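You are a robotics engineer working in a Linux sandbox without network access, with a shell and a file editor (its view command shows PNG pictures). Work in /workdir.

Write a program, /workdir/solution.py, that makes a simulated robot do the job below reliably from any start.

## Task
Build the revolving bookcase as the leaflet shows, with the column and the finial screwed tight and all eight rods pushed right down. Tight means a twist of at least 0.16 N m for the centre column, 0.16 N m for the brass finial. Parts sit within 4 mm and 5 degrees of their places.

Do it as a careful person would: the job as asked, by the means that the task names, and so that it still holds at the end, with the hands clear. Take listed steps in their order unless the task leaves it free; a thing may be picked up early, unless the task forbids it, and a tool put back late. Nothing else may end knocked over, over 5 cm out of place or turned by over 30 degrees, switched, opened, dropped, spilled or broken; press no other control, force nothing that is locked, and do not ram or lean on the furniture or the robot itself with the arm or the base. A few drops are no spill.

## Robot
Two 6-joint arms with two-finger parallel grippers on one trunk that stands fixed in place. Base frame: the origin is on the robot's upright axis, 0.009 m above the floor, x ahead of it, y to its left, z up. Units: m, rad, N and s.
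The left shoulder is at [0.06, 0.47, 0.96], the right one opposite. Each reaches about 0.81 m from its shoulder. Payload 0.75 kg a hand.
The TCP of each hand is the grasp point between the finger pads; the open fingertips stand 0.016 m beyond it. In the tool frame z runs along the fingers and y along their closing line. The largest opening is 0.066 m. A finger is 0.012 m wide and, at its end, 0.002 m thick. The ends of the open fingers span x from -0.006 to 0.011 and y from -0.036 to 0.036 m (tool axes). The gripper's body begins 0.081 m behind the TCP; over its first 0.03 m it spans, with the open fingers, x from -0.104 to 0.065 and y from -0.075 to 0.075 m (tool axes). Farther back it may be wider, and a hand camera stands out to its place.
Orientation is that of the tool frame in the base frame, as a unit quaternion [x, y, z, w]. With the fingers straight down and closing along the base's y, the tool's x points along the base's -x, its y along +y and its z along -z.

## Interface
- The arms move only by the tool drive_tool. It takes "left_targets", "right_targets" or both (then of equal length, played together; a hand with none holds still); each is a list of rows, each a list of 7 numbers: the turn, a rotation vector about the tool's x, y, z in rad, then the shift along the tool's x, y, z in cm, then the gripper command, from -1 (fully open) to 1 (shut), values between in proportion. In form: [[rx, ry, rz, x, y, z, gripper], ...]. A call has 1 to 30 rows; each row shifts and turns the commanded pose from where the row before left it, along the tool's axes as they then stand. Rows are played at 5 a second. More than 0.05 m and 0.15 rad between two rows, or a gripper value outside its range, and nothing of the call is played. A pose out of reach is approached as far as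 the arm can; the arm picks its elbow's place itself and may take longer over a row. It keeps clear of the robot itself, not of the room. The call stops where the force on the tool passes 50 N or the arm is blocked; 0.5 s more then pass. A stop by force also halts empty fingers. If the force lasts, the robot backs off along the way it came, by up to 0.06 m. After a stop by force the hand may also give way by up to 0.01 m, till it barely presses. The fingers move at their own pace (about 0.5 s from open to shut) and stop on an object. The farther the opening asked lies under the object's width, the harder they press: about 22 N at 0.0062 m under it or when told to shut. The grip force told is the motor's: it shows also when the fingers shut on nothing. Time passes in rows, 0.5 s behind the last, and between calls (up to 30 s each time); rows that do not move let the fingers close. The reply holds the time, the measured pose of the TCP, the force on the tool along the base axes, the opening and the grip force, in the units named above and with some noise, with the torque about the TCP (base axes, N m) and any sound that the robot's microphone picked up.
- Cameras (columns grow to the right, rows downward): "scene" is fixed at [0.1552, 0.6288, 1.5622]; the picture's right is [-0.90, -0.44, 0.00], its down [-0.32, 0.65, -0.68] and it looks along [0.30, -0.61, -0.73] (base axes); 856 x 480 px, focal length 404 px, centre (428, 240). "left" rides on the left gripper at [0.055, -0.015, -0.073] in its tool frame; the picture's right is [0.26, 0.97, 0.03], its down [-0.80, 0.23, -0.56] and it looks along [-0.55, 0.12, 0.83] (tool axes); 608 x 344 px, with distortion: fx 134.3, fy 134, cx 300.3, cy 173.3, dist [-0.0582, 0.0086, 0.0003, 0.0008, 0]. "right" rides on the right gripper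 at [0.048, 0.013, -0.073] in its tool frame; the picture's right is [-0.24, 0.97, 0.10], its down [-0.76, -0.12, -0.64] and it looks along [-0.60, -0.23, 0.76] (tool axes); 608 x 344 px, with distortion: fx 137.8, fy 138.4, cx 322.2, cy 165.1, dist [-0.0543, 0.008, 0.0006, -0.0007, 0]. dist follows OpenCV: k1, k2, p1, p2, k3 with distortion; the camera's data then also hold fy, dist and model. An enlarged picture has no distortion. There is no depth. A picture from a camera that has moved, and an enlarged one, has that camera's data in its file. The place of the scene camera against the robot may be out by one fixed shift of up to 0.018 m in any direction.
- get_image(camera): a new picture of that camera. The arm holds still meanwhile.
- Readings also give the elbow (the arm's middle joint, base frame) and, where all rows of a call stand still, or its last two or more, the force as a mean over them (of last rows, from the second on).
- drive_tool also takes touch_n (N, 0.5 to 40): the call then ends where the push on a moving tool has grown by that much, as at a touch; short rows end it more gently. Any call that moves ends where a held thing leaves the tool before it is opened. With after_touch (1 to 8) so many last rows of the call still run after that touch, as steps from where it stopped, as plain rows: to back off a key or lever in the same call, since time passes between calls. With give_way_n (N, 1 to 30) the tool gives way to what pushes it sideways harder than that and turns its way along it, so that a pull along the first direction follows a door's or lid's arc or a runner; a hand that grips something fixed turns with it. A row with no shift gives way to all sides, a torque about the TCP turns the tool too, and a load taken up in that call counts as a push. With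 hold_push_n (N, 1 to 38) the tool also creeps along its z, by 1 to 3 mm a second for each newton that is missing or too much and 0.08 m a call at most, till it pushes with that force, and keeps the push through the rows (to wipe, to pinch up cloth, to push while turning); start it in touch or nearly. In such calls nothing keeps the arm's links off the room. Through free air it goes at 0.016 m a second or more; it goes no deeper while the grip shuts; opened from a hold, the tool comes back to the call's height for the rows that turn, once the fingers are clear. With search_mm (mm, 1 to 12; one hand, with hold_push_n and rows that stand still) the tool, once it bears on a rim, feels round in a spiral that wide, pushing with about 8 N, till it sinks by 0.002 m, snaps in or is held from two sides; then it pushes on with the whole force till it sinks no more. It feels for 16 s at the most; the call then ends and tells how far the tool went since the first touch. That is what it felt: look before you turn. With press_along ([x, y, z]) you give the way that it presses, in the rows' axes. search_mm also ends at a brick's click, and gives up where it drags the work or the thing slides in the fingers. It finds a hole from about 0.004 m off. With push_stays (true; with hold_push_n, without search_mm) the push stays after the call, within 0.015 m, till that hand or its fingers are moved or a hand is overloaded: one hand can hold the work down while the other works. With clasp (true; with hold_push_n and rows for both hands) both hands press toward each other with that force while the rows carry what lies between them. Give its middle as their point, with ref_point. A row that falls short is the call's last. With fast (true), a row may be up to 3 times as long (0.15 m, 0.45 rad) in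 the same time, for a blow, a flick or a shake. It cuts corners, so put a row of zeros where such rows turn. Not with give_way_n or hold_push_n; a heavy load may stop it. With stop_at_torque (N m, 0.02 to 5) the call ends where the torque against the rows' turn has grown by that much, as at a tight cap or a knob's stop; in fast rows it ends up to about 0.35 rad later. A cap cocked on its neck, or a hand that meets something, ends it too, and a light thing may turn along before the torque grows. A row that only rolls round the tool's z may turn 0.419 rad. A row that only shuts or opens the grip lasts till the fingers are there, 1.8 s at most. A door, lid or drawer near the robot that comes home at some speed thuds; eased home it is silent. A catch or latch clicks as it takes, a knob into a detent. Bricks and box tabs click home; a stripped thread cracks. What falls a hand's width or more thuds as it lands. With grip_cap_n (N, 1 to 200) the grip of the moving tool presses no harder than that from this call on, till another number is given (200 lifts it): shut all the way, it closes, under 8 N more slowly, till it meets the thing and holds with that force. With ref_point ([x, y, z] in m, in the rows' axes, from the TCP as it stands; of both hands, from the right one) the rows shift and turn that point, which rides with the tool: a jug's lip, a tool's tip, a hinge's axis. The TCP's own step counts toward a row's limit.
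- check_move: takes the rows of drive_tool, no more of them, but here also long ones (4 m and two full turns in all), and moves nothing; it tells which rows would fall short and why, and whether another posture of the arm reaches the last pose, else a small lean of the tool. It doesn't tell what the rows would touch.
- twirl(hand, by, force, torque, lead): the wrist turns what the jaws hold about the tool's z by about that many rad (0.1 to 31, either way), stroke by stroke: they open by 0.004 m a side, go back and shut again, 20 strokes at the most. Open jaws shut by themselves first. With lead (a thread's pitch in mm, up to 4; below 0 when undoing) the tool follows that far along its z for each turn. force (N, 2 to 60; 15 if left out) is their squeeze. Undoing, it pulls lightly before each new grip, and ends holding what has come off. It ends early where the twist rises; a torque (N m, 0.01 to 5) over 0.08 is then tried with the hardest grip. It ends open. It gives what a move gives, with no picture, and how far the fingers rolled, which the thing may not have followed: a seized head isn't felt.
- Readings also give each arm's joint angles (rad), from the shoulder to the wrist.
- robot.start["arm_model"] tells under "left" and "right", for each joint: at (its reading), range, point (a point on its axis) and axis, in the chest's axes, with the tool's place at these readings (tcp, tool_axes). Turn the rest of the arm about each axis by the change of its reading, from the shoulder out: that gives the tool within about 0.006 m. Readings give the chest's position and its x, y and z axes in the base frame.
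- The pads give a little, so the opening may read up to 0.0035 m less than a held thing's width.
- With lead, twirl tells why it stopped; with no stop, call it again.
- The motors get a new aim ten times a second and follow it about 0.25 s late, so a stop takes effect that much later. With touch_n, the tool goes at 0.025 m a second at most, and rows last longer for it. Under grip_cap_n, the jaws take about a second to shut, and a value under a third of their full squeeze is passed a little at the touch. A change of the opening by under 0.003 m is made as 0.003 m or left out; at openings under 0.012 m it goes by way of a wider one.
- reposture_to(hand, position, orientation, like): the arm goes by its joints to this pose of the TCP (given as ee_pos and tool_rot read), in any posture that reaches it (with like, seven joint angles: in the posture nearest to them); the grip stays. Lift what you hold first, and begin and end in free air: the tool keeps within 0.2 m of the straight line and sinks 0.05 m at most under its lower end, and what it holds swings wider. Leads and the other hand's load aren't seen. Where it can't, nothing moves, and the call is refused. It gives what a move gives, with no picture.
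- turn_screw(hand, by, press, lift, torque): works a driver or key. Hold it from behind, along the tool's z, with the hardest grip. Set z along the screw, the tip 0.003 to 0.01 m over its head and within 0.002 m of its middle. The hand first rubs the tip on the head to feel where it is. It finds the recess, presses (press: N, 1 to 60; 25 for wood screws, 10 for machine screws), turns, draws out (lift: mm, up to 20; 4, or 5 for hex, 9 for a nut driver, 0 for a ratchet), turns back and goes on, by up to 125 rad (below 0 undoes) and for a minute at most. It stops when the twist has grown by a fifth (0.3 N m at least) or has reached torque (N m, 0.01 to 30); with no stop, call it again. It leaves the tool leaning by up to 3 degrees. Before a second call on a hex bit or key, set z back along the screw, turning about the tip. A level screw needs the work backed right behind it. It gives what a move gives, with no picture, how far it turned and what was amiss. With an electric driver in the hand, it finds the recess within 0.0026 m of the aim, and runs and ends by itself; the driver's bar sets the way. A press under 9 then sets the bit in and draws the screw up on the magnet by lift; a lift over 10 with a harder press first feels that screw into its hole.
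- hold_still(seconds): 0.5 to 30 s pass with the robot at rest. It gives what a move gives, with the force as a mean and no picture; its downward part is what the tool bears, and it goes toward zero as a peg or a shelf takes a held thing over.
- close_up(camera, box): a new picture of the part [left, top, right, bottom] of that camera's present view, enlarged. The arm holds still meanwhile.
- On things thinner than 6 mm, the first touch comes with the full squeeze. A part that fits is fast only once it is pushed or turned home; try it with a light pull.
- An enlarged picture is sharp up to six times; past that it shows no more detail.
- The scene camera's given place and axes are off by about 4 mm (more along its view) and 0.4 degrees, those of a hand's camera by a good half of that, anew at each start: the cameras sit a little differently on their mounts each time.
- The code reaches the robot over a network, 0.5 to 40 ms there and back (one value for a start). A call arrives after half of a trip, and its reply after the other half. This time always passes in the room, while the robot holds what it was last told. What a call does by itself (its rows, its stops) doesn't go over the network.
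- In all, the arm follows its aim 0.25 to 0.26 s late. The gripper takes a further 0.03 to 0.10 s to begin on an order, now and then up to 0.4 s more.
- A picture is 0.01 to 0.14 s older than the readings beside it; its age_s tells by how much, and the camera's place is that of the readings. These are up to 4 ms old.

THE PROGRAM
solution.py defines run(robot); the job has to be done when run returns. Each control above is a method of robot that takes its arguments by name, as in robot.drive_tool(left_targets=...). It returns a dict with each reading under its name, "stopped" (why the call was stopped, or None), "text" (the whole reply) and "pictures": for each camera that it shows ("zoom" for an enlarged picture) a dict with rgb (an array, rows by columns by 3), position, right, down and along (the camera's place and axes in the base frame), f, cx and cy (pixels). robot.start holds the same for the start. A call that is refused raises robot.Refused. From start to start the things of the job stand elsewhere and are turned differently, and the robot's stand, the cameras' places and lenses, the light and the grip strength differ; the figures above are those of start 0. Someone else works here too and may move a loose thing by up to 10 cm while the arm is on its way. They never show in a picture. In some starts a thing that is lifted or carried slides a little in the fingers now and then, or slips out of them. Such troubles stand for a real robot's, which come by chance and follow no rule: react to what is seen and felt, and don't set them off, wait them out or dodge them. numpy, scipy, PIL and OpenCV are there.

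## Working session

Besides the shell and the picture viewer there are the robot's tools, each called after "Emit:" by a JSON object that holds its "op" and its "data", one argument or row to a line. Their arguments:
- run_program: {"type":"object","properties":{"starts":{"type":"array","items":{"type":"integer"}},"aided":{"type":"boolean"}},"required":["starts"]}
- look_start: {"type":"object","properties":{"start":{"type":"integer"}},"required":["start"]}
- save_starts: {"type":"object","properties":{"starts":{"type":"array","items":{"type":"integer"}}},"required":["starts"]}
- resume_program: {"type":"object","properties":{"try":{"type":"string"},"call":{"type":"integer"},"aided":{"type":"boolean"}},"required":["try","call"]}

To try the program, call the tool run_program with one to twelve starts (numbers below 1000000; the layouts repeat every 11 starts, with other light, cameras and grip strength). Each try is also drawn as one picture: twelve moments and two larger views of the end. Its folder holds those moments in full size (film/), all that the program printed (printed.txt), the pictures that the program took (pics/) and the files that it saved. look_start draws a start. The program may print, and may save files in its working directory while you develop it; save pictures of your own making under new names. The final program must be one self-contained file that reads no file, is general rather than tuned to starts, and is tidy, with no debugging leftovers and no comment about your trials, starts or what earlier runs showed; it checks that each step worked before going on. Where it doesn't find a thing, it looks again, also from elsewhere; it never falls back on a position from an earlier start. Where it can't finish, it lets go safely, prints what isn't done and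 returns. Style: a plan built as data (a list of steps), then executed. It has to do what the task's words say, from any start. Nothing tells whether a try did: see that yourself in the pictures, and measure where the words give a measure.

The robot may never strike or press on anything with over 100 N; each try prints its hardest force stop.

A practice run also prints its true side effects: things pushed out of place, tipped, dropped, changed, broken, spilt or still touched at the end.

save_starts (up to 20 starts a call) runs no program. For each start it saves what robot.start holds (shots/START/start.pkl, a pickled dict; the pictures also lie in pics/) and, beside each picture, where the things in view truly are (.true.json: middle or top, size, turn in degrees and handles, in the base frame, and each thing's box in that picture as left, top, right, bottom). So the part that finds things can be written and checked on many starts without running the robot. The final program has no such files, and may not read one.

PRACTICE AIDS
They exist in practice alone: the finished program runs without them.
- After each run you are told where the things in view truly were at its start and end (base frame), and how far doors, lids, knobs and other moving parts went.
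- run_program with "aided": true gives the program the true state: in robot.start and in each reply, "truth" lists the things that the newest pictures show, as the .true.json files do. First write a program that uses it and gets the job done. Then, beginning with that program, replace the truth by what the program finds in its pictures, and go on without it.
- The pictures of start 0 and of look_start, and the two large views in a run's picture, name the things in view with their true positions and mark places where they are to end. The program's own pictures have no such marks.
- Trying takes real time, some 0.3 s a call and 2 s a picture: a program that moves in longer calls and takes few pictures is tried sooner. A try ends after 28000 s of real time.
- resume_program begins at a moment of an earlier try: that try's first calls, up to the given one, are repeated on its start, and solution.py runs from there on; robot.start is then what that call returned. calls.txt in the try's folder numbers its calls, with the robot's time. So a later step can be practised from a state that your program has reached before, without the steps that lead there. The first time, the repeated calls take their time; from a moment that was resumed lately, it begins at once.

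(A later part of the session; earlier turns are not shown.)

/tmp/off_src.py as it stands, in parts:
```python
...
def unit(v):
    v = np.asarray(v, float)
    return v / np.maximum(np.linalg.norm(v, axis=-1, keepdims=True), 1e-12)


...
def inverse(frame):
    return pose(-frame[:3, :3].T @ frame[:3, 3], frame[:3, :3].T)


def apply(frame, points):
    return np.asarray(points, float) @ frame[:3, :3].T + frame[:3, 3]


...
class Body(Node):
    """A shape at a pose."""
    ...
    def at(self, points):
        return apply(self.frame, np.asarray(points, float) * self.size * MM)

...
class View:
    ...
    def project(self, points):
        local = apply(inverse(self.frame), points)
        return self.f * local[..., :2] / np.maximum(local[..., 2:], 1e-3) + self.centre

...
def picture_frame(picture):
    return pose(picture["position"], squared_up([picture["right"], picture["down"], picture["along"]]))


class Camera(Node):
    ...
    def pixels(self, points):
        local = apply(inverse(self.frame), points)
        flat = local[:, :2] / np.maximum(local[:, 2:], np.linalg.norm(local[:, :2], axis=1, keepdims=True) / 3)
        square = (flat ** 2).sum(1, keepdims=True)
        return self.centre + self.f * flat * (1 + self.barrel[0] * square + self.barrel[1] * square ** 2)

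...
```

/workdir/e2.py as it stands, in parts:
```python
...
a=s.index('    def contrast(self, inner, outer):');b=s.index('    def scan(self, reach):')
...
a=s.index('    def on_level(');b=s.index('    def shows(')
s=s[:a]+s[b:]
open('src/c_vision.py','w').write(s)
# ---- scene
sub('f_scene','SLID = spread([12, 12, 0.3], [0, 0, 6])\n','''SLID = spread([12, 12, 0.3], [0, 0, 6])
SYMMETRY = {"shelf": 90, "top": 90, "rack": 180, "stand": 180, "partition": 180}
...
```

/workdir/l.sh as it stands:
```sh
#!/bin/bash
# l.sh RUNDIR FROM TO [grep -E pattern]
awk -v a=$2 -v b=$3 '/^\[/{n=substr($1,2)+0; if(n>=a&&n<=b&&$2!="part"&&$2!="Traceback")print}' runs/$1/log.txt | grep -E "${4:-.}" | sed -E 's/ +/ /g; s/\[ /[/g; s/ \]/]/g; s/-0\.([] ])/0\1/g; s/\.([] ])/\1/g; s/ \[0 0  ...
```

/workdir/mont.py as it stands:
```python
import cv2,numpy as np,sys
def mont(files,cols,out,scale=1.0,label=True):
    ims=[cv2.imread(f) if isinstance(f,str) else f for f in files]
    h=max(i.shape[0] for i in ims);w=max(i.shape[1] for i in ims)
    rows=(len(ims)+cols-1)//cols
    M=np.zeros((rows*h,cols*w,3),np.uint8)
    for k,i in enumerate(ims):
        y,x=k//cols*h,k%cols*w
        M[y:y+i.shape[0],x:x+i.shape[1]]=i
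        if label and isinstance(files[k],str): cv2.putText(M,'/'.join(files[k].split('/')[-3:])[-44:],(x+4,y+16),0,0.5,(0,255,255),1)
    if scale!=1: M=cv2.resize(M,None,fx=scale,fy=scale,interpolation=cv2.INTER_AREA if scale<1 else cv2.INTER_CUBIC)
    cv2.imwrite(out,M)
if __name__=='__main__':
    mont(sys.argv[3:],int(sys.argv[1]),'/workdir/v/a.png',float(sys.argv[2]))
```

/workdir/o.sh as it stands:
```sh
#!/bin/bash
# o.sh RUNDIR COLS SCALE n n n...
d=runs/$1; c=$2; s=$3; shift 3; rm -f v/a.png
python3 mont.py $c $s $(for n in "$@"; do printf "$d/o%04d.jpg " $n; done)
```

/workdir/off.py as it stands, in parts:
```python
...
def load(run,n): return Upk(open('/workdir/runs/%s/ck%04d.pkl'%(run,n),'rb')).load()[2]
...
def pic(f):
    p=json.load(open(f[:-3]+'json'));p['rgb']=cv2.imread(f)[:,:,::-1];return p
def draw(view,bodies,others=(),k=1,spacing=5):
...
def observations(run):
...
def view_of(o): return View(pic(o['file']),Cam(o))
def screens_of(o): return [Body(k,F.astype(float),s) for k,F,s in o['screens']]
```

View /workdir/v/a.png

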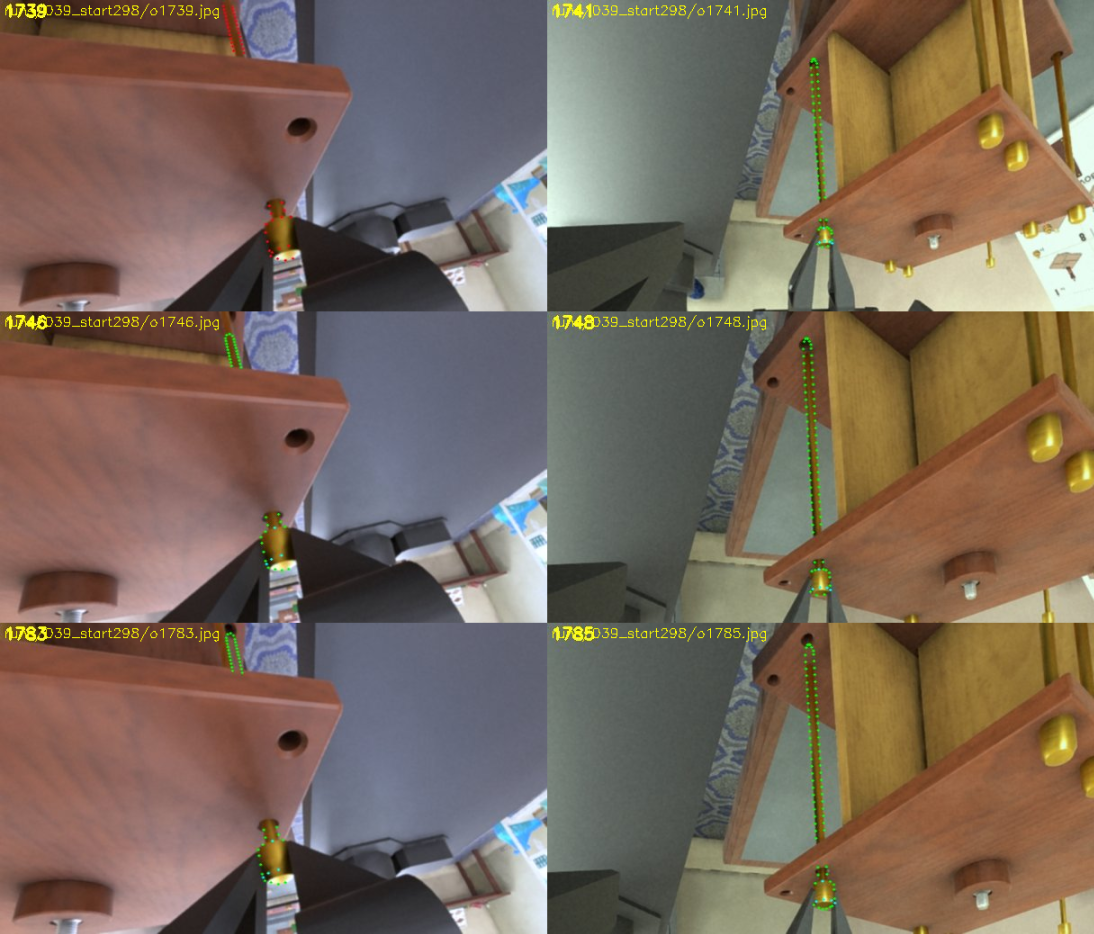

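```bash
cd /workdir && ./l.sh 039_start298 1700 1757 'obs.* (top|shelf)' | head -20; echo; ./l.sh 039_start298 1860 1975 'STEP|SETB|take|sink|YIE|press|release|shortfall|skew|glide|trim|revolve|gauged|obs (left|right) rod' | head -70; cat runs/039_start298/printed.txt | head -20
```

```text
[1702] obs right top .81 (.81 n129 s1.1) [.1 .1 0] [0 0 -.1]
[1703] obs scene top .85 (.85 n334 s2.3) [-.1 0 0]
[1704] obs left top .86 (.86 n314 s2.2) [0 -.1 0] [0 0 .1]
[1711] obs right top .82 (.82 n131 s1.5) [0 .1 0]
[1712] obs scene top .86 (.86 n324 s1.9) [-.1 0 0]
[1713] obs left top .86 (.86 n320 s1.9)
[1736] obs right shelf .49 (.49 n30 s2.4) (.52 n30 s.5)
[1737] obs scene shelf .64 (.64 n291 s1.0) (.65 n289 s.9) [0 -.1 0]
[1738] obs left shelf .69 (.69 n169 s1.4) (.70 n169 s1.2) [.1 0 .1]
[1743] obs right shelf .19 (.19 n35 s.9) (.37 n34 s.6)
[1744] obs scene shelf .63 (.63 n290 s1.0) (.64 n290 s.8) [0 -.1 0]
[1745] obs left shelf .72 (.72 n169 s.9) (.71 n170 s.7)
[1750] obs right shelf hidden (.43 n21 s1.3) (.43 n21 s.9)
[1751] obs scene shelf .62 (.62 n293 s.9) (.63 n292 s.7)
[1752] obs left shelf .67 (.67 n171 s.7) (.68 n171 s.5)

[1860] obs left rod .84 (.84 n65 s1.0) [-3 7.2 2.3] [2.5 1 -.1]
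[1861] glide right [239.4 12.1 995.3] miss [.5 .8 -.1] [.2 -.1 .3] F [-2.2 -3.3 -1.7] w 13.6 
[1865] obs right rod .61 (.61 n52 s1.0) (.40 n50 s1.0) [.5 -1 .5] [-.5 -.2 .2]
[1867] obs left rod .84 (.84 n89 s.4) [-.1 .1 0]
[1870] sink False {'swinging': True} miss [0 -3.2 -11] push -1 [0, 3, 5] F [-2.4 -3 4.4]
[1872] obs right rod .87 (.64 n45 s.7) (.87 n44 s1.0) [7.5 2.8 .4] [.8 -2.3 1.2]
[1874] obs left rod .91 (.29 n87 s1.4) (.91 n83 s1.7) [.6 -22.5 -2.8] [-7.3 -.4 -.3]
[1874] shortfall 6.7
[1875] glide right [240.5 7.8 997.4] miss [-1.2 -1.4 -.9] [-.2 .2 -.2] F [1.9 4 -.8] w 13.6 
[1876] glide right [240.5 7.8 997.4] miss [-1.8 -1.4 -1.1] [-.3 .4 -.1] F [2 3.6 -.5] w 13.6 
[1877] glide right [240.5 7.8 997.4] miss [.6 1.8 1] [.2 -.2 -.1] F [-.4 -.5 .1] w 13.6 
[1878] glide right [240.5 7.8 997.4] miss [.5 -.3 -.5] [0 -.1 .2] F [.4 .2 -2.5] w 13.6 
[1882] obs right rod .86 (.44 n45 s2.1) (.86 n50 s2.0) [.9 24.6 3.7] [6.9 -.1 .2]
[1884] obs left rod .83 (.27 n84 s3.0) (.83 n86 s1.5) [-4.3 -16.9 -2.2] [-4.8 1.1 -.8]
[1884] SETBACK the rod does not find its hole in the shelf plunge <- insert_rod <- act
[1888] skew -.7
[1890] glide right [240.4 8.8 1013.2] miss [.6 -.3 1.8] [-.1 -.1 -.1] F [.1 0 -2.6] w 13.6 
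[1894] skew -.2
[1894] STEP 20 rod 7 pushed down t 2701 cpu 121
[1895] glide right [240.9 7.1 996.5] miss [-.2 -.3 -2] [-.1 .2 -.1] F [-.2 .3 .3] w 13.6 
[1899] obs right rod .78 (.49 n47 s2.9) (.78 n49 s1.6) [3.9 17.8 2.1] [5.2 -.9 .8]
[1901] obs left rod .75 (.26 n87 s2.4) (.75 n91 s2.0) [-15.3 8.8 2.8] [3.5 4.6 -.6]
[1902] glide right [239.6 10.7 995.7] miss [2 .3 -.1] [.1 -.4 .4] F [-2.2 -3.7 -1.2] w 13.6 
[1903] glide right [239.6 10.7 995.7] miss [1.7 .1 -.2] [.1 -.4 .4] F [-2.6 -2.2 -.3] w 13.6 
[1904] glide right [239.6 10.7 995.7] miss [1.2 -1.4 -.8] [-.2 -.1 -.2] F [.1 2.6 -1.4] w 13.6 
[1908] obs right rod .28 (.28 n45 s1.0) (.30 n51 s.8)
[1910] obs left rod .77 (.77 n90 s.9) [-.5 .2 .1] [.3 .2 .1]
[1913] sink False {'swinging': True} miss [1.6 -3.6 -10.2] push -2 [2, 3, 5] F [-2.1 -3.1 5.2]
[1915] obs right rod .36 (.36 n42 s1.8) (.32 n49 s.6)
[1917] obs left rod .83 (.83 n91 s.8) [.7 -.2 -.1] [0 -.2 .1]
[1917] shortfall 8.1
[1918] glide right [239.4 11.8 995.6] miss [2 .7 3.6] [.3 -.5 -.3] F [-.3 .8 -3.6] w 13.6 
[1919] glide right [239.4 11.8 995.6] miss [.2 1.1 3] [.4 0 .3] F [1.4 4.1 -2.8] w 13.6 
[1920] glide right [239.4 11.8 995.6] miss [.2 1.6 2.5] [.3 0 -.1] F [-.5 1 -5.1] w 13.6 
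[1921] glide right [239.4 11.8 995.6] miss [1.2 2.1 1.8] [.4 -.2 -.1] F [-1.2 .5 -6.2] w 13.6 
[1922] glide right [239.4 11.8 995.6] miss [1.2 -.3 1] [.1 -.2 -.1] F [-.2 3.2 -4.4] w 13.6 
[1926] obs right rod .78 (.41 n45 s2.1) (.78 n42 s1.2) [9.4 -.9 .7] [-.3 -2.8 1.3]
[1928] obs left rod .81 (.27 n88 s1.8) (.81 n94 s1.5) [-12.2 4.1 -.7] [1.3 3.7 -1.3]
[1929] glide right [240.3 13.1 996.8] miss [1.9 1.7 1.6] [0 -.1 -.1] F [-4.2 -4.6 -5.8] w 13.6 
[1930] glide right [240.3 13.1 996.8] miss [2 1.6 1] [.2 -.2 .2] F [-5.1 -4.5 -5.9] w 13.6 
[1931] glide right [240.3 13.1 996.8] miss [2.7 -.3 .4] [.2 -.3 0] F [-7.1 -5.5 -6.9] w 13.6 
[1932] glide right [240.3 13.1 996.8] miss [2.5 -1.9 -.2] [0 -.2 -.1] F [-2.9 3 -4.3] w 13.6 
[1933] glide right [240.3 13.1 996.8] miss [1.6 -1.5 -.1] [0 0 -.1] F [-3.1 3.6 -3.5] w 13.6 
[1937] obs right rod .54 (.50 n34 s1.1) (.72 n32 s1.1)
[1939] obs left rod .81 (.81 n66 s.4) [-3.3 3.7 0] [1.3 1 -.2]
[1940] glide right [240.6 13.9 997.3] miss [2 -2.6 -5.7] [-.9 0 -.2] F [-6.6 -4.2 -3.2] w 13.6 
[1941] glide right [240.6 13.9 997.3] miss [1.9 -1.6 -4.6] [-.5 -.1 .2] F [-7.1 -3.7 .2] w 13.6 
[1942] YIELDS [-7.1 -3.7 .2]
[1942] SETBACK the hand met something settle <- plunge <- insert_rod <- act
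[1946] skew -1.4
[1948] glide right [239.1 13.6 1016.9] miss [.3 1.7 2.7] [.4 0 .1] F [-5.3 -.6 -4.5] w 13.6 
[1952] skew -2.3
[1952] STEP 20 rod 7 pushed down t 2742 cpu 124
[1953] glide right [240.2 13.6 996.9] miss [1.9 -6.7 -5.9] [-1 0 -.2] F [-6.4 -1.5 2.7] w 13.6 
[1954] YIELDS [-6.4 -1.5 2.7]
[1954] SETBACK the hand met something settle <- plunge <- insert_rod <- act
[1958] skew .3
[1960] glide right [238.1 17 1017.3] miss [-.2 3 5.1] [.8 0 .2] F [-5.9 -1.3 -4.8] w 13.6 
[1964] skew -.6
[1964] STEP 20 rod 7 pushed down t 2750 cpu 125
[1965] glide right [240.1 13.5 996.6] miss [-.1 -4.5 -4.8] [-.6 .4 -.4] F [-5.3 .3 1.9] w 13.6 
[1966] glide right [240.1 13.5 996.6] miss [.5 -1.4 -1.4] [-.3 0 .1] F [-5 .7 2.3] w 13.6 
[1970] obs right rod .44 (.44 n35 s1.0) (.42 n38 s1.0)
[1972] obs left rod .83 (.83 n87 s1.1) [-1.1 .9 .1] [.3 .4 0]
[1973] glide right [239.7 13.5 996.4] miss [1.4 .2 -1.2] [.1 -.4 -.2] F [-7.7 -5 -.6] w 13.6 
[1974] YIELDS [-7.7 -5 -.6]
[1974] SETBACK the hand met something settle <- plunge <- insert_rod <- act
partitions upright: the hand met something
partitions upright: the hand met something
partitions upright: the hand met something
partitions upright: the hand met something
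rod 7 pushed down: the rod does not find its hole in the shelf
rod 7 pushed down: the hand met something
rod 7 pushed down: the hand met something
rod 7 pushed down: the hand met something
rod 7 pushed down: the hand met something
rod 7 pushed down: the hand met something
rod 7 pushed down: the hand met something
rod 7 pushed down: the hand met something
Not done: rod 7 pushed down; finial screwed tight; everything in its place; rod 8 pushed down
```

```bash
cd /workdir && timeout 280 python3 - <<'E'
from off import *
O=observations('039_start298')
print(O[0].keys())
ims=[]
for n in (1714,1730,1739,1783,1908,1970):
    o=[o for o in O if o['n']==n and o['cam']=='right'][0]
    p=pic(o['file'])
    # rewarp into fixed virtual camera of tool frame
    F=picture_frame(p); C=o['frame']
    v=view_of(o)
    j=load('039_start298',1884); a=j.scene.arms[1]
    # virtual camera looks at the pad point
    camF=a.camera.offset
    tgt=apply(inverse(camF),np.array([0.003,0,0.013])); z=unit(tgt); x=unit(np.cross([0,1,0],z)); y=np.cross(z,x)
    uu,vv=np.meshgrid(np.arange(-170,170),np.arange(-170,170))
    rays=(uu[...,None]*x+vv[...,None]*y)/900+z
    P=apply(C,rays.reshape(-1,3))
    px=v.pixels(P) if hasattr(v,'pixels') else v.project(P)
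    if isinstance(px,tuple): px=px[0]
    px=px.reshape(340,340,2).astype(np.float32)
    im=cv2.remap(p['rgb'][:,:,::-1].copy(),px[...,0],px[...,1],cv2.INTER_CUBIC)
    cv2.line(im,(170,0),(170,340),(0,255,0),1);cv2.line(im,(0,170),(340,170),(0,255,0),1)
    cv2.putText(im,str(n),(5,20),0,.6,(0,255,255),2)
    ims.append(im)
cv2.imwrite('v/a.png',np.vstack([np.hstack(ims[:3]),np.hstack(ims[3:])]))
E
```

```text
dict_keys(['n', 'k', 'cam', 'gains', 'frame', 'f', 'part', 'on', 'cov', 'r', 'screens', 'file', 'run'])
```

View /workdir/v/a.png

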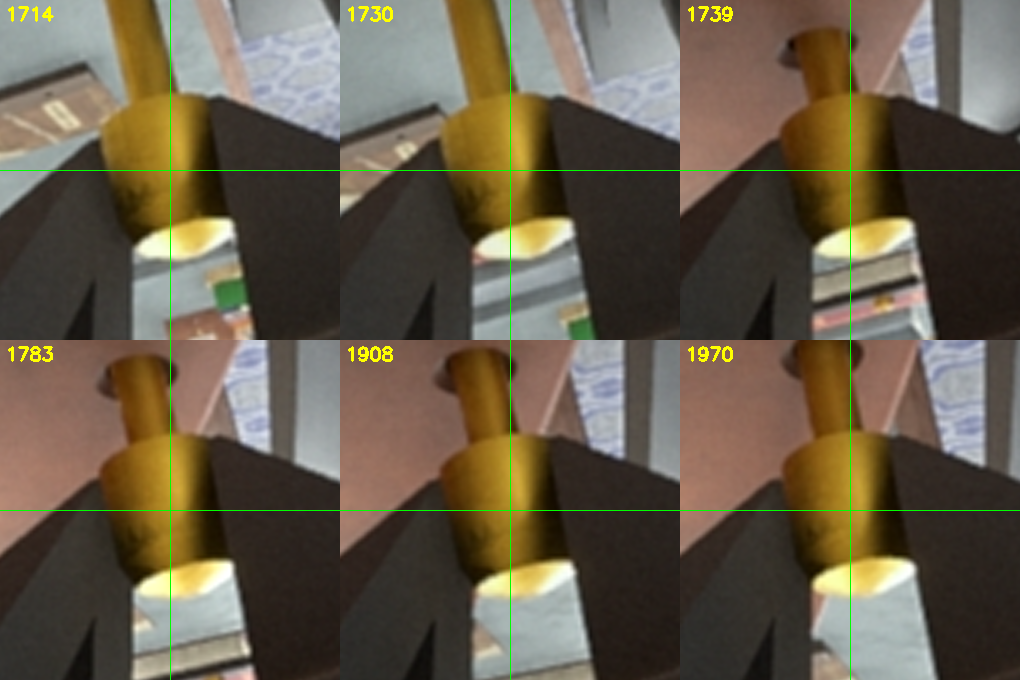

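```bash
cd /workdir && timeout 280 python3 - <<'E'
from off import *
O=observations('039_start298')
rows=[]
for n in (1739,1746,1753,1783):
    o=[o for o in O if o['n']==n and o['cam']=='right'][0]
    v=view_of(o); k,F,s=o['part']; b=Body(k,F.astype(float),s)
    im=draw(v,[b],screens_of(o),k=3,spacing=4)
    raw=draw(v,[],k=3)
    pts=[b.at([0,0,10]),b.at([0,0,178])]
    px=v.pixels(np.array(pts)) if hasattr(v,'pixels') else v.project(np.array(pts))
    if isinstance(px,tuple): px=px[0]
    pad=lambda i:cv2.copyMakeBorder(i,200,200,200,200,0)
    def crop(i,p): x,y=(p*3+200).astype(int); return pad(i)[y-130:y+130,x-130:x+130]
    rows.append(np.vstack([crop(raw,px[0]),crop(im,px[0]),crop(im,px[1])]))
cv2.imwrite('v/a.png',np.hstack(rows))
E
```

```text
Traceback (most recent call last):
  File "<stdin>", line 6, in <module>
TypeError: cannot unpack non-iterable Body object
```

View /workdir/v/a.png

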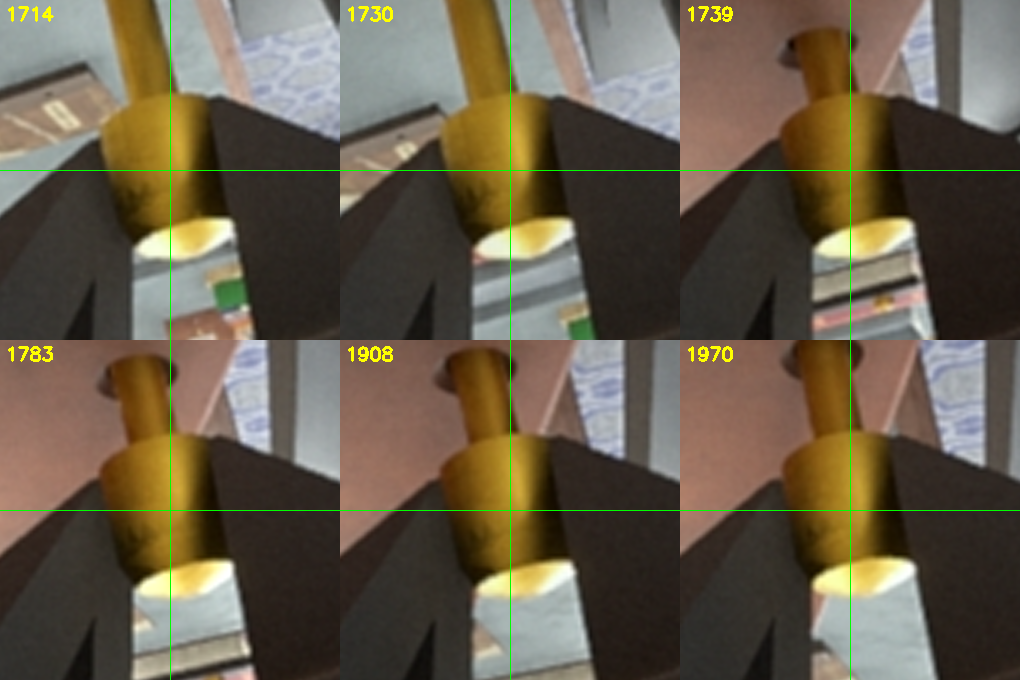

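```bash
cd /workdir && sed -n 1,125p src/f_scene.py
```

```text
# ---------------------------------------------------------------- what is where

TRUSTED, FOUND = 0.55, 0.62
WORK_AREA = np.array([[0.19, -0.66], [0.71, 0.58]])
FINE_GRID = np.stack(np.meshgrid(np.arange(0.17, 0.72, 0.004), np.arange(-0.8, 0.8, 0.004), [0]), -1)[:, :, 0]
SLID = spread([12, 12, 0.3], [0, 0, 6])
SYMMETRY = {"shelf": 90, "top": 90, "rack": 180, "stand": 180, "partition": 180}
TUMBLES = {"ring": (30, (25, 90)), "finial": (20, (25, 90, 115)), "column": (12, (45, 70, 90, 110, 135)),
           "rod": (4, (40, 70, 89, 110, 140)), "partition": (10, range(0, 91, 15)),
           "shelf": (10, (10, 20, 30, 45, 60)), "top": (10, (10, 20, 30, 45, 60))}


def stance_of(part, axes):
    """The frame with the given axes at which a part has its middle over the origin and its lowest point level with it."""
    turned = part.twin(pose(axes=axes))
    return pose(-level(turned.ball()[0]) - turned.corners()[:, 2].min() * EZ, axes)


def stances(part, fallen):
    """The ways a part may rest. One that has fallen may also lie or lean: its tumbles are a step of yaw and some tilts."""
    step, tilts = TUMBLES[part.kind] if fallen else (12, [90] * (part.kind == "column"))
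    sides = [0, 90] if part.kind == "partition" else [0]
    yaws = range(0, SYMMETRY.get(part.kind, part.kind != "rod"), 10)
    angles = {*itertools.product(yaws, [0], [0]), *itertools.product(range(0, 360, step), tilts, sides)}
    return [stance_of(part, axes) for axes in Rotation.from_euler("ZXY", sorted(angles), degrees=True).as_matrix()]


def grown(mask, cells):
    return cv2.dilate(mask.astype(np.uint8), cv2.getStructuringElement(cv2.MORPH_ELLIPSE, (2 * cells + 1,) * 2)) > 0


def within(outline):
    """The cells of the fine grid that lie among some points."""
    hull = ConvexHull(outline[:, :2]).equations
    return (FINE_GRID[..., :2] @ hull[:, :2].T + hull[:, 2]).max(-1) < 0


class Scene:
    """The estimate of the arms, the cameras and the parts, and the ways of looking at them."""

    def __init__(self, robot):
        self.robot, self.belief, self.parts = robot, Belief(), []
        self.arms = [Arm(robot, name, self.belief) for name in ("left", "right")]
        picture = robot.start["pictures"]["scene"]
        self.camera = self.belief.add(Camera("scene", picture, picture_frame(picture)), spread(10, 0.4))
        self.table = self.belief.add(Node(pose([0, 0, 0.738])), spread([0, 0, 8], 0))
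        self.plinth, self.mapped = Body("plinth"), np.zeros(FINE_GRID.shape[:2], bool)

    @property
    def height(self):
        return self.table.place[2]

    def other(self, arm):
        return self.arms[arm is self.arms[0]]

    def every(self, kind):
        return [part for part in self.parts if part.kind == kind]

    def the(self, kind):
        return self.every(kind)[0]

    def put(self, part, parent, frame, deviations, about=None):
        part.size = self.belief.size
        self.belief.put(part, parent, frame, deviations, about)
        if part not in self.parts:
            self.parts.append(part)

    def rest(self, part, frame, deviations):
        """Notes that a part rests on the table."""
        corners = part.twin(frame).corners()
        self.put(part, self.table, shifted(frame, (self.height - corners[:, 2].min()) * EZ), deviations, pose(corners.mean(0)))

    def screens(self, camera, *without):
        """All that may stand between a camera and a part."""
        robot = [body for arm in self.arms for body in arm.bodies()[:3 if camera is arm.camera else None]]
        return [part for part in self.parts if part not in without] + robot + [self.plinth]

    def view(self, camera, points, margin=10 * MM):
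        """A close-up of some points, or None if they are out of the camera's sight."""
        box = camera.box(points, margin)
        if box is None:
            return None
        try:
            picture = self.robot.close_up(camera=camera.name, box=box)["pictures"]["zoom"]
        except self.robot.Refused:
            return None
        for arm in self.arms:
            if camera is arm.camera:
                arm.read_pose(picture_frame(picture) @ inverse(arm.mount))
        return View(picture, camera)

    def fit(self, view, part):
        return Fit(view, part, self.screens(view.camera, part), self.belief.sighting(part, view.camera)[1])

    def observe(self, view, part, leeway=None):
        """Updates a part from a view, and returns the share of its edges that were found; None if it is hidden.

        The leeway (node, deviations, frame) tells what may have moved if the part is not where it was."""
        fit = view and self.fit(view, part)
        if not fit or fit.count < 14:
            return None
        if leeway and (fit.support < 0.75 or fit.surprise > 5):
            before = self.belief.covariance.copy()
            self.belief.loosen(*leeway)
            wider = self.fit(view, part)
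            if wider.count >= 14 and wider.support > max(fit.support + (0.12 if fit.surprise < 5 else -0.02), TRUSTED):
                fit = wider
            else:
                self.belief.covariance = before
        if fit.support < TRUSTED + 0.2 * ramp(norm(fit.found.axis - part.axis), 1 * DEG, 2.5 * DEG) or fit.surprise > 6:
            return min(fit.support, TRUSTED - 0.01) if fit.count >= 30 else None
        self.belief.absorb(fit)
        return fit.support

    def look(self, camera, part, leeway=None):
        doubt = self.belief.doubt(part, camera, part.place)[:3].max()
        return self.observe(self.view(camera, part.corners(), 15 * MM + 2.5 * doubt), part, leeway)

    def tiles(self, camera, area=WORK_AREA):
        """Close-ups that cover an area, each with the middles of the cells that it shows."""
        counts = np.ceil(np.ptp(area, axis=0) / 0.262).astype(int)
        xs, ys = (low + (np.arange(count) + 0.5) * (high - low) / count for low, high, count in zip(*area, counts))
        rows = [np.array([[x, y, self.height] for x in xs]) for y in ys]
```

```bash
cd /workdir && rm -f v/a.png; timeout 280 python3 - <<'E'
from off import *
O=observations('039_start298')
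rows=[]
for n in (1739,1746,1753,1783):
    o=[o for o in O if o['n']==n and o['cam']=='right'][0]
    v=view_of(o); b=o['part']
    im=draw(v,[b],screens_of(o),k=3,spacing=4)
    raw=draw(v,[],k=3)
    pts=[b.at([0,0,10]),b.at([0,0,178])]
    px=v.pixels(np.array(pts)) if hasattr(v,'pixels') else v.project(np.array(pts))
    if isinstance(px,tuple): px=px[0]
    pad=lambda i:cv2.copyMakeBorder(i,200,200,200,200,0)
    def crop(i,p): x,y=(p*3+200).astype(int); return pad(i)[y-130:y+130,x-130:x+130]
    rows.append(np.vstack([crop(raw,px[0]),crop(im,px[0]),crop(im,px[1])]))
cv2.imwrite('v/a.png',np.hstack(rows))
E
```

```text
(no output)
```

View /workdir/v/a.png

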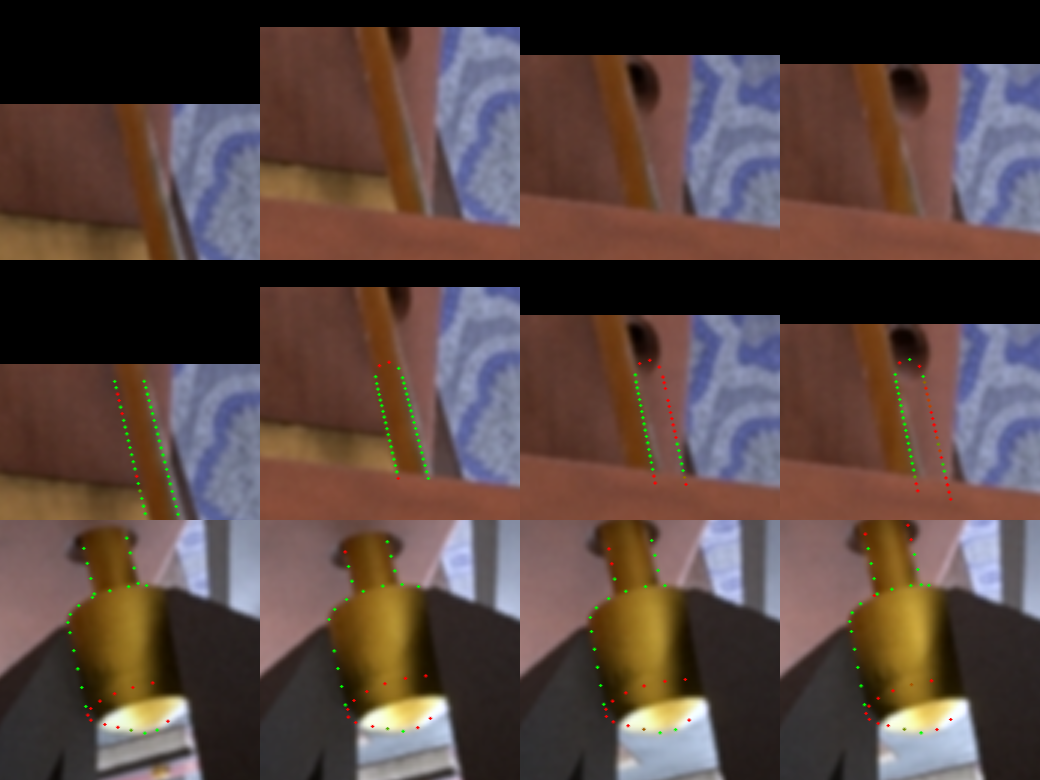

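```bash
cd /workdir && rm -f v/a.png; timeout 280 python3 - <<'E'
from off import *
O=observations('039_start298')
ims=[]
o0=[o for o in O if o['n']==1730 and o['cam']=='right'][0]
tgt=apply(inverse(o0['frame']),o0['part'].at([0,0,60]))
for n in (1714,1730,1739,1783,1908):
    o=[o for o in O if o['n']==n and o['cam']=='right'][0]
    p=pic(o['file']); C=o['frame']; v=view_of(o)
    z=unit(tgt); x=unit(np.cross([0,1,0],z)); y=np.cross(z,x)
    uu,vv=np.meshgrid(np.arange(-100,100),np.arange(-200,420))
    rays=(uu[...,None]*x+vv[...,None]*y)/800+z
    P=apply(C,rays.reshape(-1,3))
    px=v.pixels(P) if hasattr(v,'pixels') else v.project(P)
    if isinstance(px,tuple): px=px[0]
    px=px.reshape(*uu.shape,2).astype(np.float32)
    im=cv2.remap(p['rgb'][:,:,::-1].copy(),px[...,0],px[...,1],cv2.INTER_CUBIC)
    cv2.putText(im,str(n),(5,20),0,.6,(0,255,255),2)
    ims.append(im)
cv2.imwrite('v/a.png',np.hstack(ims))
E
```

```text
(no output)
```

View /workdir/v/a.png

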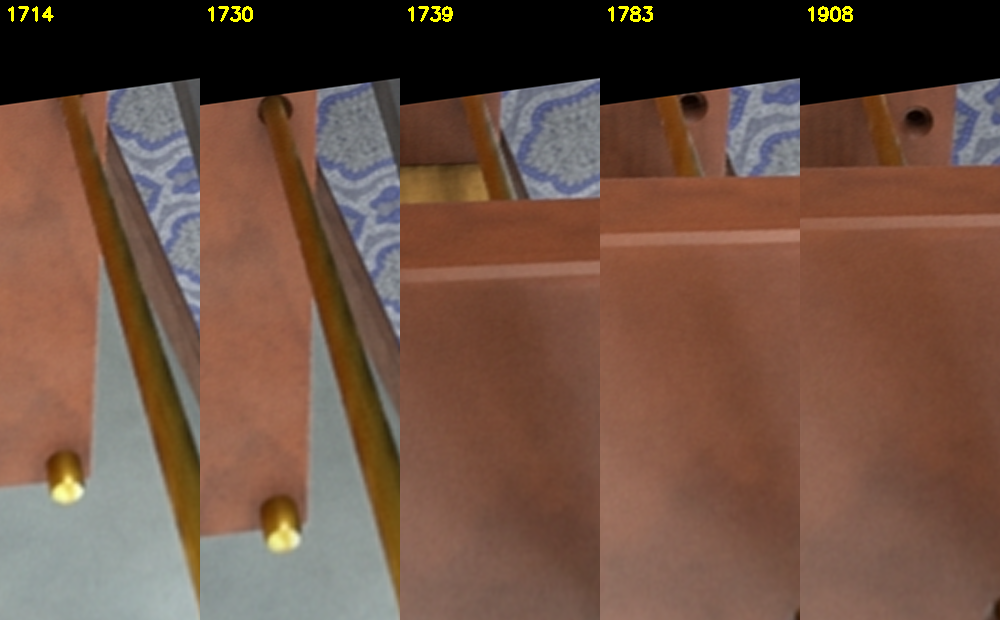

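```bash
cd /workdir && ./l.sh 039_start301 1940 2040 'STEP|SETB|DROP|take|YIE|glide|trim|jaws|gauged|search|obs.* rod' | head -60; grep -n "def jaws\|'jaws'" z_dev.py
```

```text
[1944] gauged partition [-44.7 -26 7.8] tilt .4
[1950] gauged partition [44.4 25.3 7.4] tilt .2
[1951] gauged partition [25.9 -44.6 7.6] tilt .1
[1954] gauged partition [-25.4 44.3 6.5] tilt .1
[1955] obs left rod .96 (.96 n92 s1.2) [.9 0 3.2] [.4 .2 0]
[1956] obs scene rod .89 (.89 n39 s.8) [0 .2 -.3] [-.9 -.1 0]
[1956] gauged rod [98.6 -97.8 9.2] tilt .2
[1957] obs right rod .92 (.92 n93 s.7) [0 0 2.3] [0 .6 0]
[1958] obs scene rod .96 (.96 n169 s1.1) [-.2 .9 .2] [-.1 0 0]
[1958] gauged rod [-98.3 -57.4 8.6] tilt .4
[1959] obs left rod .79 (.79 n84 s.7) [.6 -.1 .6] [.1 .1 0]
[1960] obs scene rod .86 (.86 n39 s.8) [0 .1 -.3] [-.3 0 0]
[1960] gauged rod [98.5 57.3 8.5] tilt .3
[1961] obs right rod .88 (.88 n93 s.9) [.3 -.1 2] [.4 .9 0]
[1962] obs scene rod .94 (.94 n168 s.4) [.1 -.2 .2] [-.3 0 0]
[1962] gauged rod [-98.1 -98.5 8.8] tilt .3
[1963] obs left rod .94 (.94 n40 s.4) [.3 -.3 -.7] [.1 .1 0]
[1964] obs scene rod .79 (.79 n104 s1.2) [-.2 .1 .1] [.3 -.2 0]
[1964] gauged rod [-57 98.1 8.4] tilt .5
[1965] obs left rod .96 (.96 n87 s.7) [-.4 -.3 .5] [.5 .2 0]
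[1966] obs scene rod .94 (.94 n40 s1.0) [0 .2 0] [-.7 0 0]
[1966] gauged rod [57.5 -97.7 9.2] tilt .1
[1967] obs left rod .83 (.83 n81 s.3) [-.2 .1 1] [0 .1 0]
[1968] obs scene rod .85 (.85 n40 s.7) [0 .1 -.2] [-.4 .1 0]
[1968] gauged rod [98 98.3 9.2] tilt .3
[1976] STEP 23 rod 8 pushed down t 2848 cpu 121
[1976] take rod [575.5 -218.6 746.2] right .26 dir [25 -43 -87] [-2 3.4 184.8]
[1980] obs right rod .86 (.86 n130 s.8) [.1 .1 -.2] [.1 -.1 0]
[1981] glide right [572.4 -223.7 965.6] miss [-.8 .3 .6] [.3 .1 -.1] F [.5 .6 1.4] w 34.1 
[1982] obs right rod .87 (.87 n129 s.5) [.1 .1 -.2]
[1983] glide right [572.5 -223.6 934.5] miss [-1.3 .3 -2.3] [.1 .3 .2] F [.7 .3 1.4] w 34.1 
[1984] obs right rod .86 (.86 n129 s1.3) [.1 .1 .1] [0 -.1 0]
[1986] trim 2 off [-.1 .5 -1.1]
[1987] jaws right 12.1 moved [.5 -.4 .1] F [.6 .4 1]
[1988] glide right [573 -223.4 979.6] miss [2.6 1.6 3.3] [.3 -.3 0] F [-.3 -.2 -2.8] w 12.1 
[1989] obs right rod .93 (.93 n112 s.7) [3.1 2 .3] [.6 -.9 0]
[1990] obs scene rod hidden (.00 n0 s.0)
[1991] obs left rod .91 (.91 n40 s.4) [.1 0 -.1]
[1992] DROP rod [459.9 -171.1 1014.4]
[1993] jaws right 26.1 moved [-.3 -.3 .9] F [4.6 3.1 4]
[1994] jaws right .0 moved [-.4 -.3 -.3] F [1.7 .9 .5]
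[1994] SETBACK test drop _f <- travel <- bring <- thread_rod <- insert_rod <- act
[2000] jaws right 22.0 moved [.1 -.1 -.1] F [2.7 2 2.9]
[2001] glide right [442 -189.7 1248.3] miss [-1.1 .5 2.8] [.1 -.5 .1] F [-4.6 -3 -5.3] w 22.0 
[2012] search rod ('.91', array([451.3, -190.9, 741.2]), -22, 89, .953) ('.80', array([385.3, -354.6, 746.6]), 158, 92, .941)
[2012] search cpu 8
[2013] obs scene rod .94 (.94 n145 s2.2) [3.9 3.1 -7.8] [2.3 -.9 .2]
[2014] obs right rod .54 (.58 n73 s2.7) (.61 n72 s1.0)
[2015] obs scene rod .99 (.99 n162 s1.7) [1.5 1.8 -5.5] [.7 -.3 .3]
[2016] obs left rod hidden (.00 n7 s.1)
[2020] obs right rod .90 (.90 n117 s4.5) [-.6 .4 -.6] [0 .2 -.1]
[2024] obs right rod .86 (.86 n112 s3.0) [.1 -.2 .4] [0 .4 0]
[2030] obs left rod .82 (.00 n185 s.0) (.82 n171 s3.6) [13.1 -8.6 4.7] [-.2 -.3 4.5]
[2031] obs scene rod hidden (.49 n9 s1.5)
[2031] obs rod out of sight
[2032] obs scene rod hidden (.50 n9 s1.5)
[2033] obs left rod .81 (.81 n159 s.7) [-4.8 -.9 1.9] [-.5 .1 -2.4]
[2038] obs right rod .80 (.80 n111 s2.1) [3 -2.3 -1.9] [.9 -.4 2.1]
[2038] gauged rod [401.3 -374.5 6.3] tilt 91.6
[2038] STEP 23 rod 8 pushed down t 2993 cpu 131
69:wrapm(Arm, 'jaws', lambda s, *a, **k: s.tool.place, lambda s, r, c, *a, **k: log('  jaws', s.name, mm(s.width), 'moved', mm(s.tool.place - c), 'F', s.force))
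```

```bash
cd /workdir && ./l.sh 039_start301 2038 2090 'STEP|SETB|DROP|take|YIE|glide|trim|jaws|gauged|search|obs.* rod' | head -40; ./o.sh 039_start301 2 0.8 2015 2020 2030 2038
```

```text
[2038] obs right rod .80 (.80 n111 s2.1) [3 -2.3 -1.9] [.9 -.4 2.1]
[2038] gauged rod [401.3 -374.5 6.3] tilt 91.6
[2038] STEP 23 rod 8 pushed down t 2993 cpu 131
[2038] take rod [383.5 -357.9 752.2] right 1.8 dir [0 -87 -50] [0 10.2 180.4]
[2040] obs right rod .86 (.86 n90 s.7) [-.4 -.2 .3] [-.2 .1 .4]
[2041] glide right [450.7 -190.6 792] miss [-1.1 -.4 1.4] F [.2 -.2 1] w 23.8 
[2042] obs right rod .58 (.58 n100 s.6) (.56 n99 s.4) [-.1 .2 .4] [-.2 .1 -.1]
[2043] glide right [450.8 -190.4 760.7] miss [-1 -1.5 -2] [-.3 .5 0] F [-2 -1.9 1.2] w 23.8 
[2044] obs right rod .49 (.49 n91 s.8) (.48 n91 s.6)
[2045] obs scene rod .84 (.84 n165 s2.6) [-.1 -.7 -1] [.4 -.2 .1]
[2050] trim 5 off [.2 .3 -.2]
[2051] jaws right 4.6 moved [-.1 .1 0] F [-.6 -.4 2.7]
[2052] jaws right 23.7 moved [-.1 .1 -.1] F [-.9 -.6 1.2]
[2052] SETBACK the fingers missed the rod pinch <- seize <- take <- fetch <- fetch_for <- stow <- insert_rod <- act
[2058] jaws right 45.6 moved [.6 .6 -.5] F [1.2 .9 -.3]
[2059] glide right [449.7 -190.5 806.9] miss [1.5 .8 1.3] [.3 -.3 0] F [.8 .8 -1.4] w 45.6 
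[2064] obs scene rod .85 (.85 n162 s2.3) [0 -.2 -.4] [.2 -.1 .1]
[2064] STEP 23 rod 8 pushed down t 3019 cpu 132
[2064] take rod [382.9 -358.8 751.5] right 1.72 dir [0 -87 -50] [0 10.2 180.4]
[2066] obs right rod .80 (.80 n103 s1.9) [0 .1 0] [0 0 .1]
[2067] glide right [450.1 -191 792.3] miss [-.2 .5 -1.5] [-.1 0 -.1] F [.5 .1 .8] w 23.7 
[2068] obs right rod .65 (.65 n101 s1.7) (.60 n100 s.4) [0 .1 .1] [-.1 0 0]
[2069] glide right [450 -190.9 761.2] miss [-.3 -.7 .1] [-.2 .2 .1] F [-4.7 -4.2 1.4] w 23.7 
[2070] obs right rod .46 (.46 n91 s2.0) (.48 n92 s.6)
[2071] obs scene rod .85 (.85 n164 s1.6) [0 -.1 -.4] [.2 -.1 0]
[2072] trim 1 off [-.2 .4 .4]
[2073] jaws right 4.6 moved [-.1 -.3 -.4] F [-3.9 -3.2 1.6]
[2074] jaws right 23.7 moved [-.3 .2 -.1] F [-1.8 -1.6 1]
[2074] SETBACK the fingers missed the rod pinch <- seize <- take <- fetch <- fetch_for <- stow <- insert_rod <- act
[2080] jaws right 45.6 moved [.1 -.1 0] F [-.7 -.5 -.1]
[2081] glide right [449.7 -190.8 807.2] miss [1 .8 3.3] [.5 -.5 .1] F [-1 -.5 -1.9] w 45.6 
[2086] obs scene rod .85 (.85 n162 s2.4) [0 -.1 -.1]
[2086] STEP 23 rod 8 pushed down t 3037 cpu 133
[2086] take rod [382.9 -358.8 751] right 1.7 dir [0 -87 -50] [0 10.2 180.4]
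[2088] obs right rod .76 (.76 n102 s1.7) [.1 0 -.1] [0 0 .1]
[2089] glide right [449.7 -191 792.3] miss [2.3 .6 -.7] [.1 -.4 .2] F [-4.2 -3.9 1.1] w 23.7 
[2090] obs right rod .62 (.62 n103 s1.6) (.60 n102 s.4) [0 0 .1] [-.1 0 0]
```

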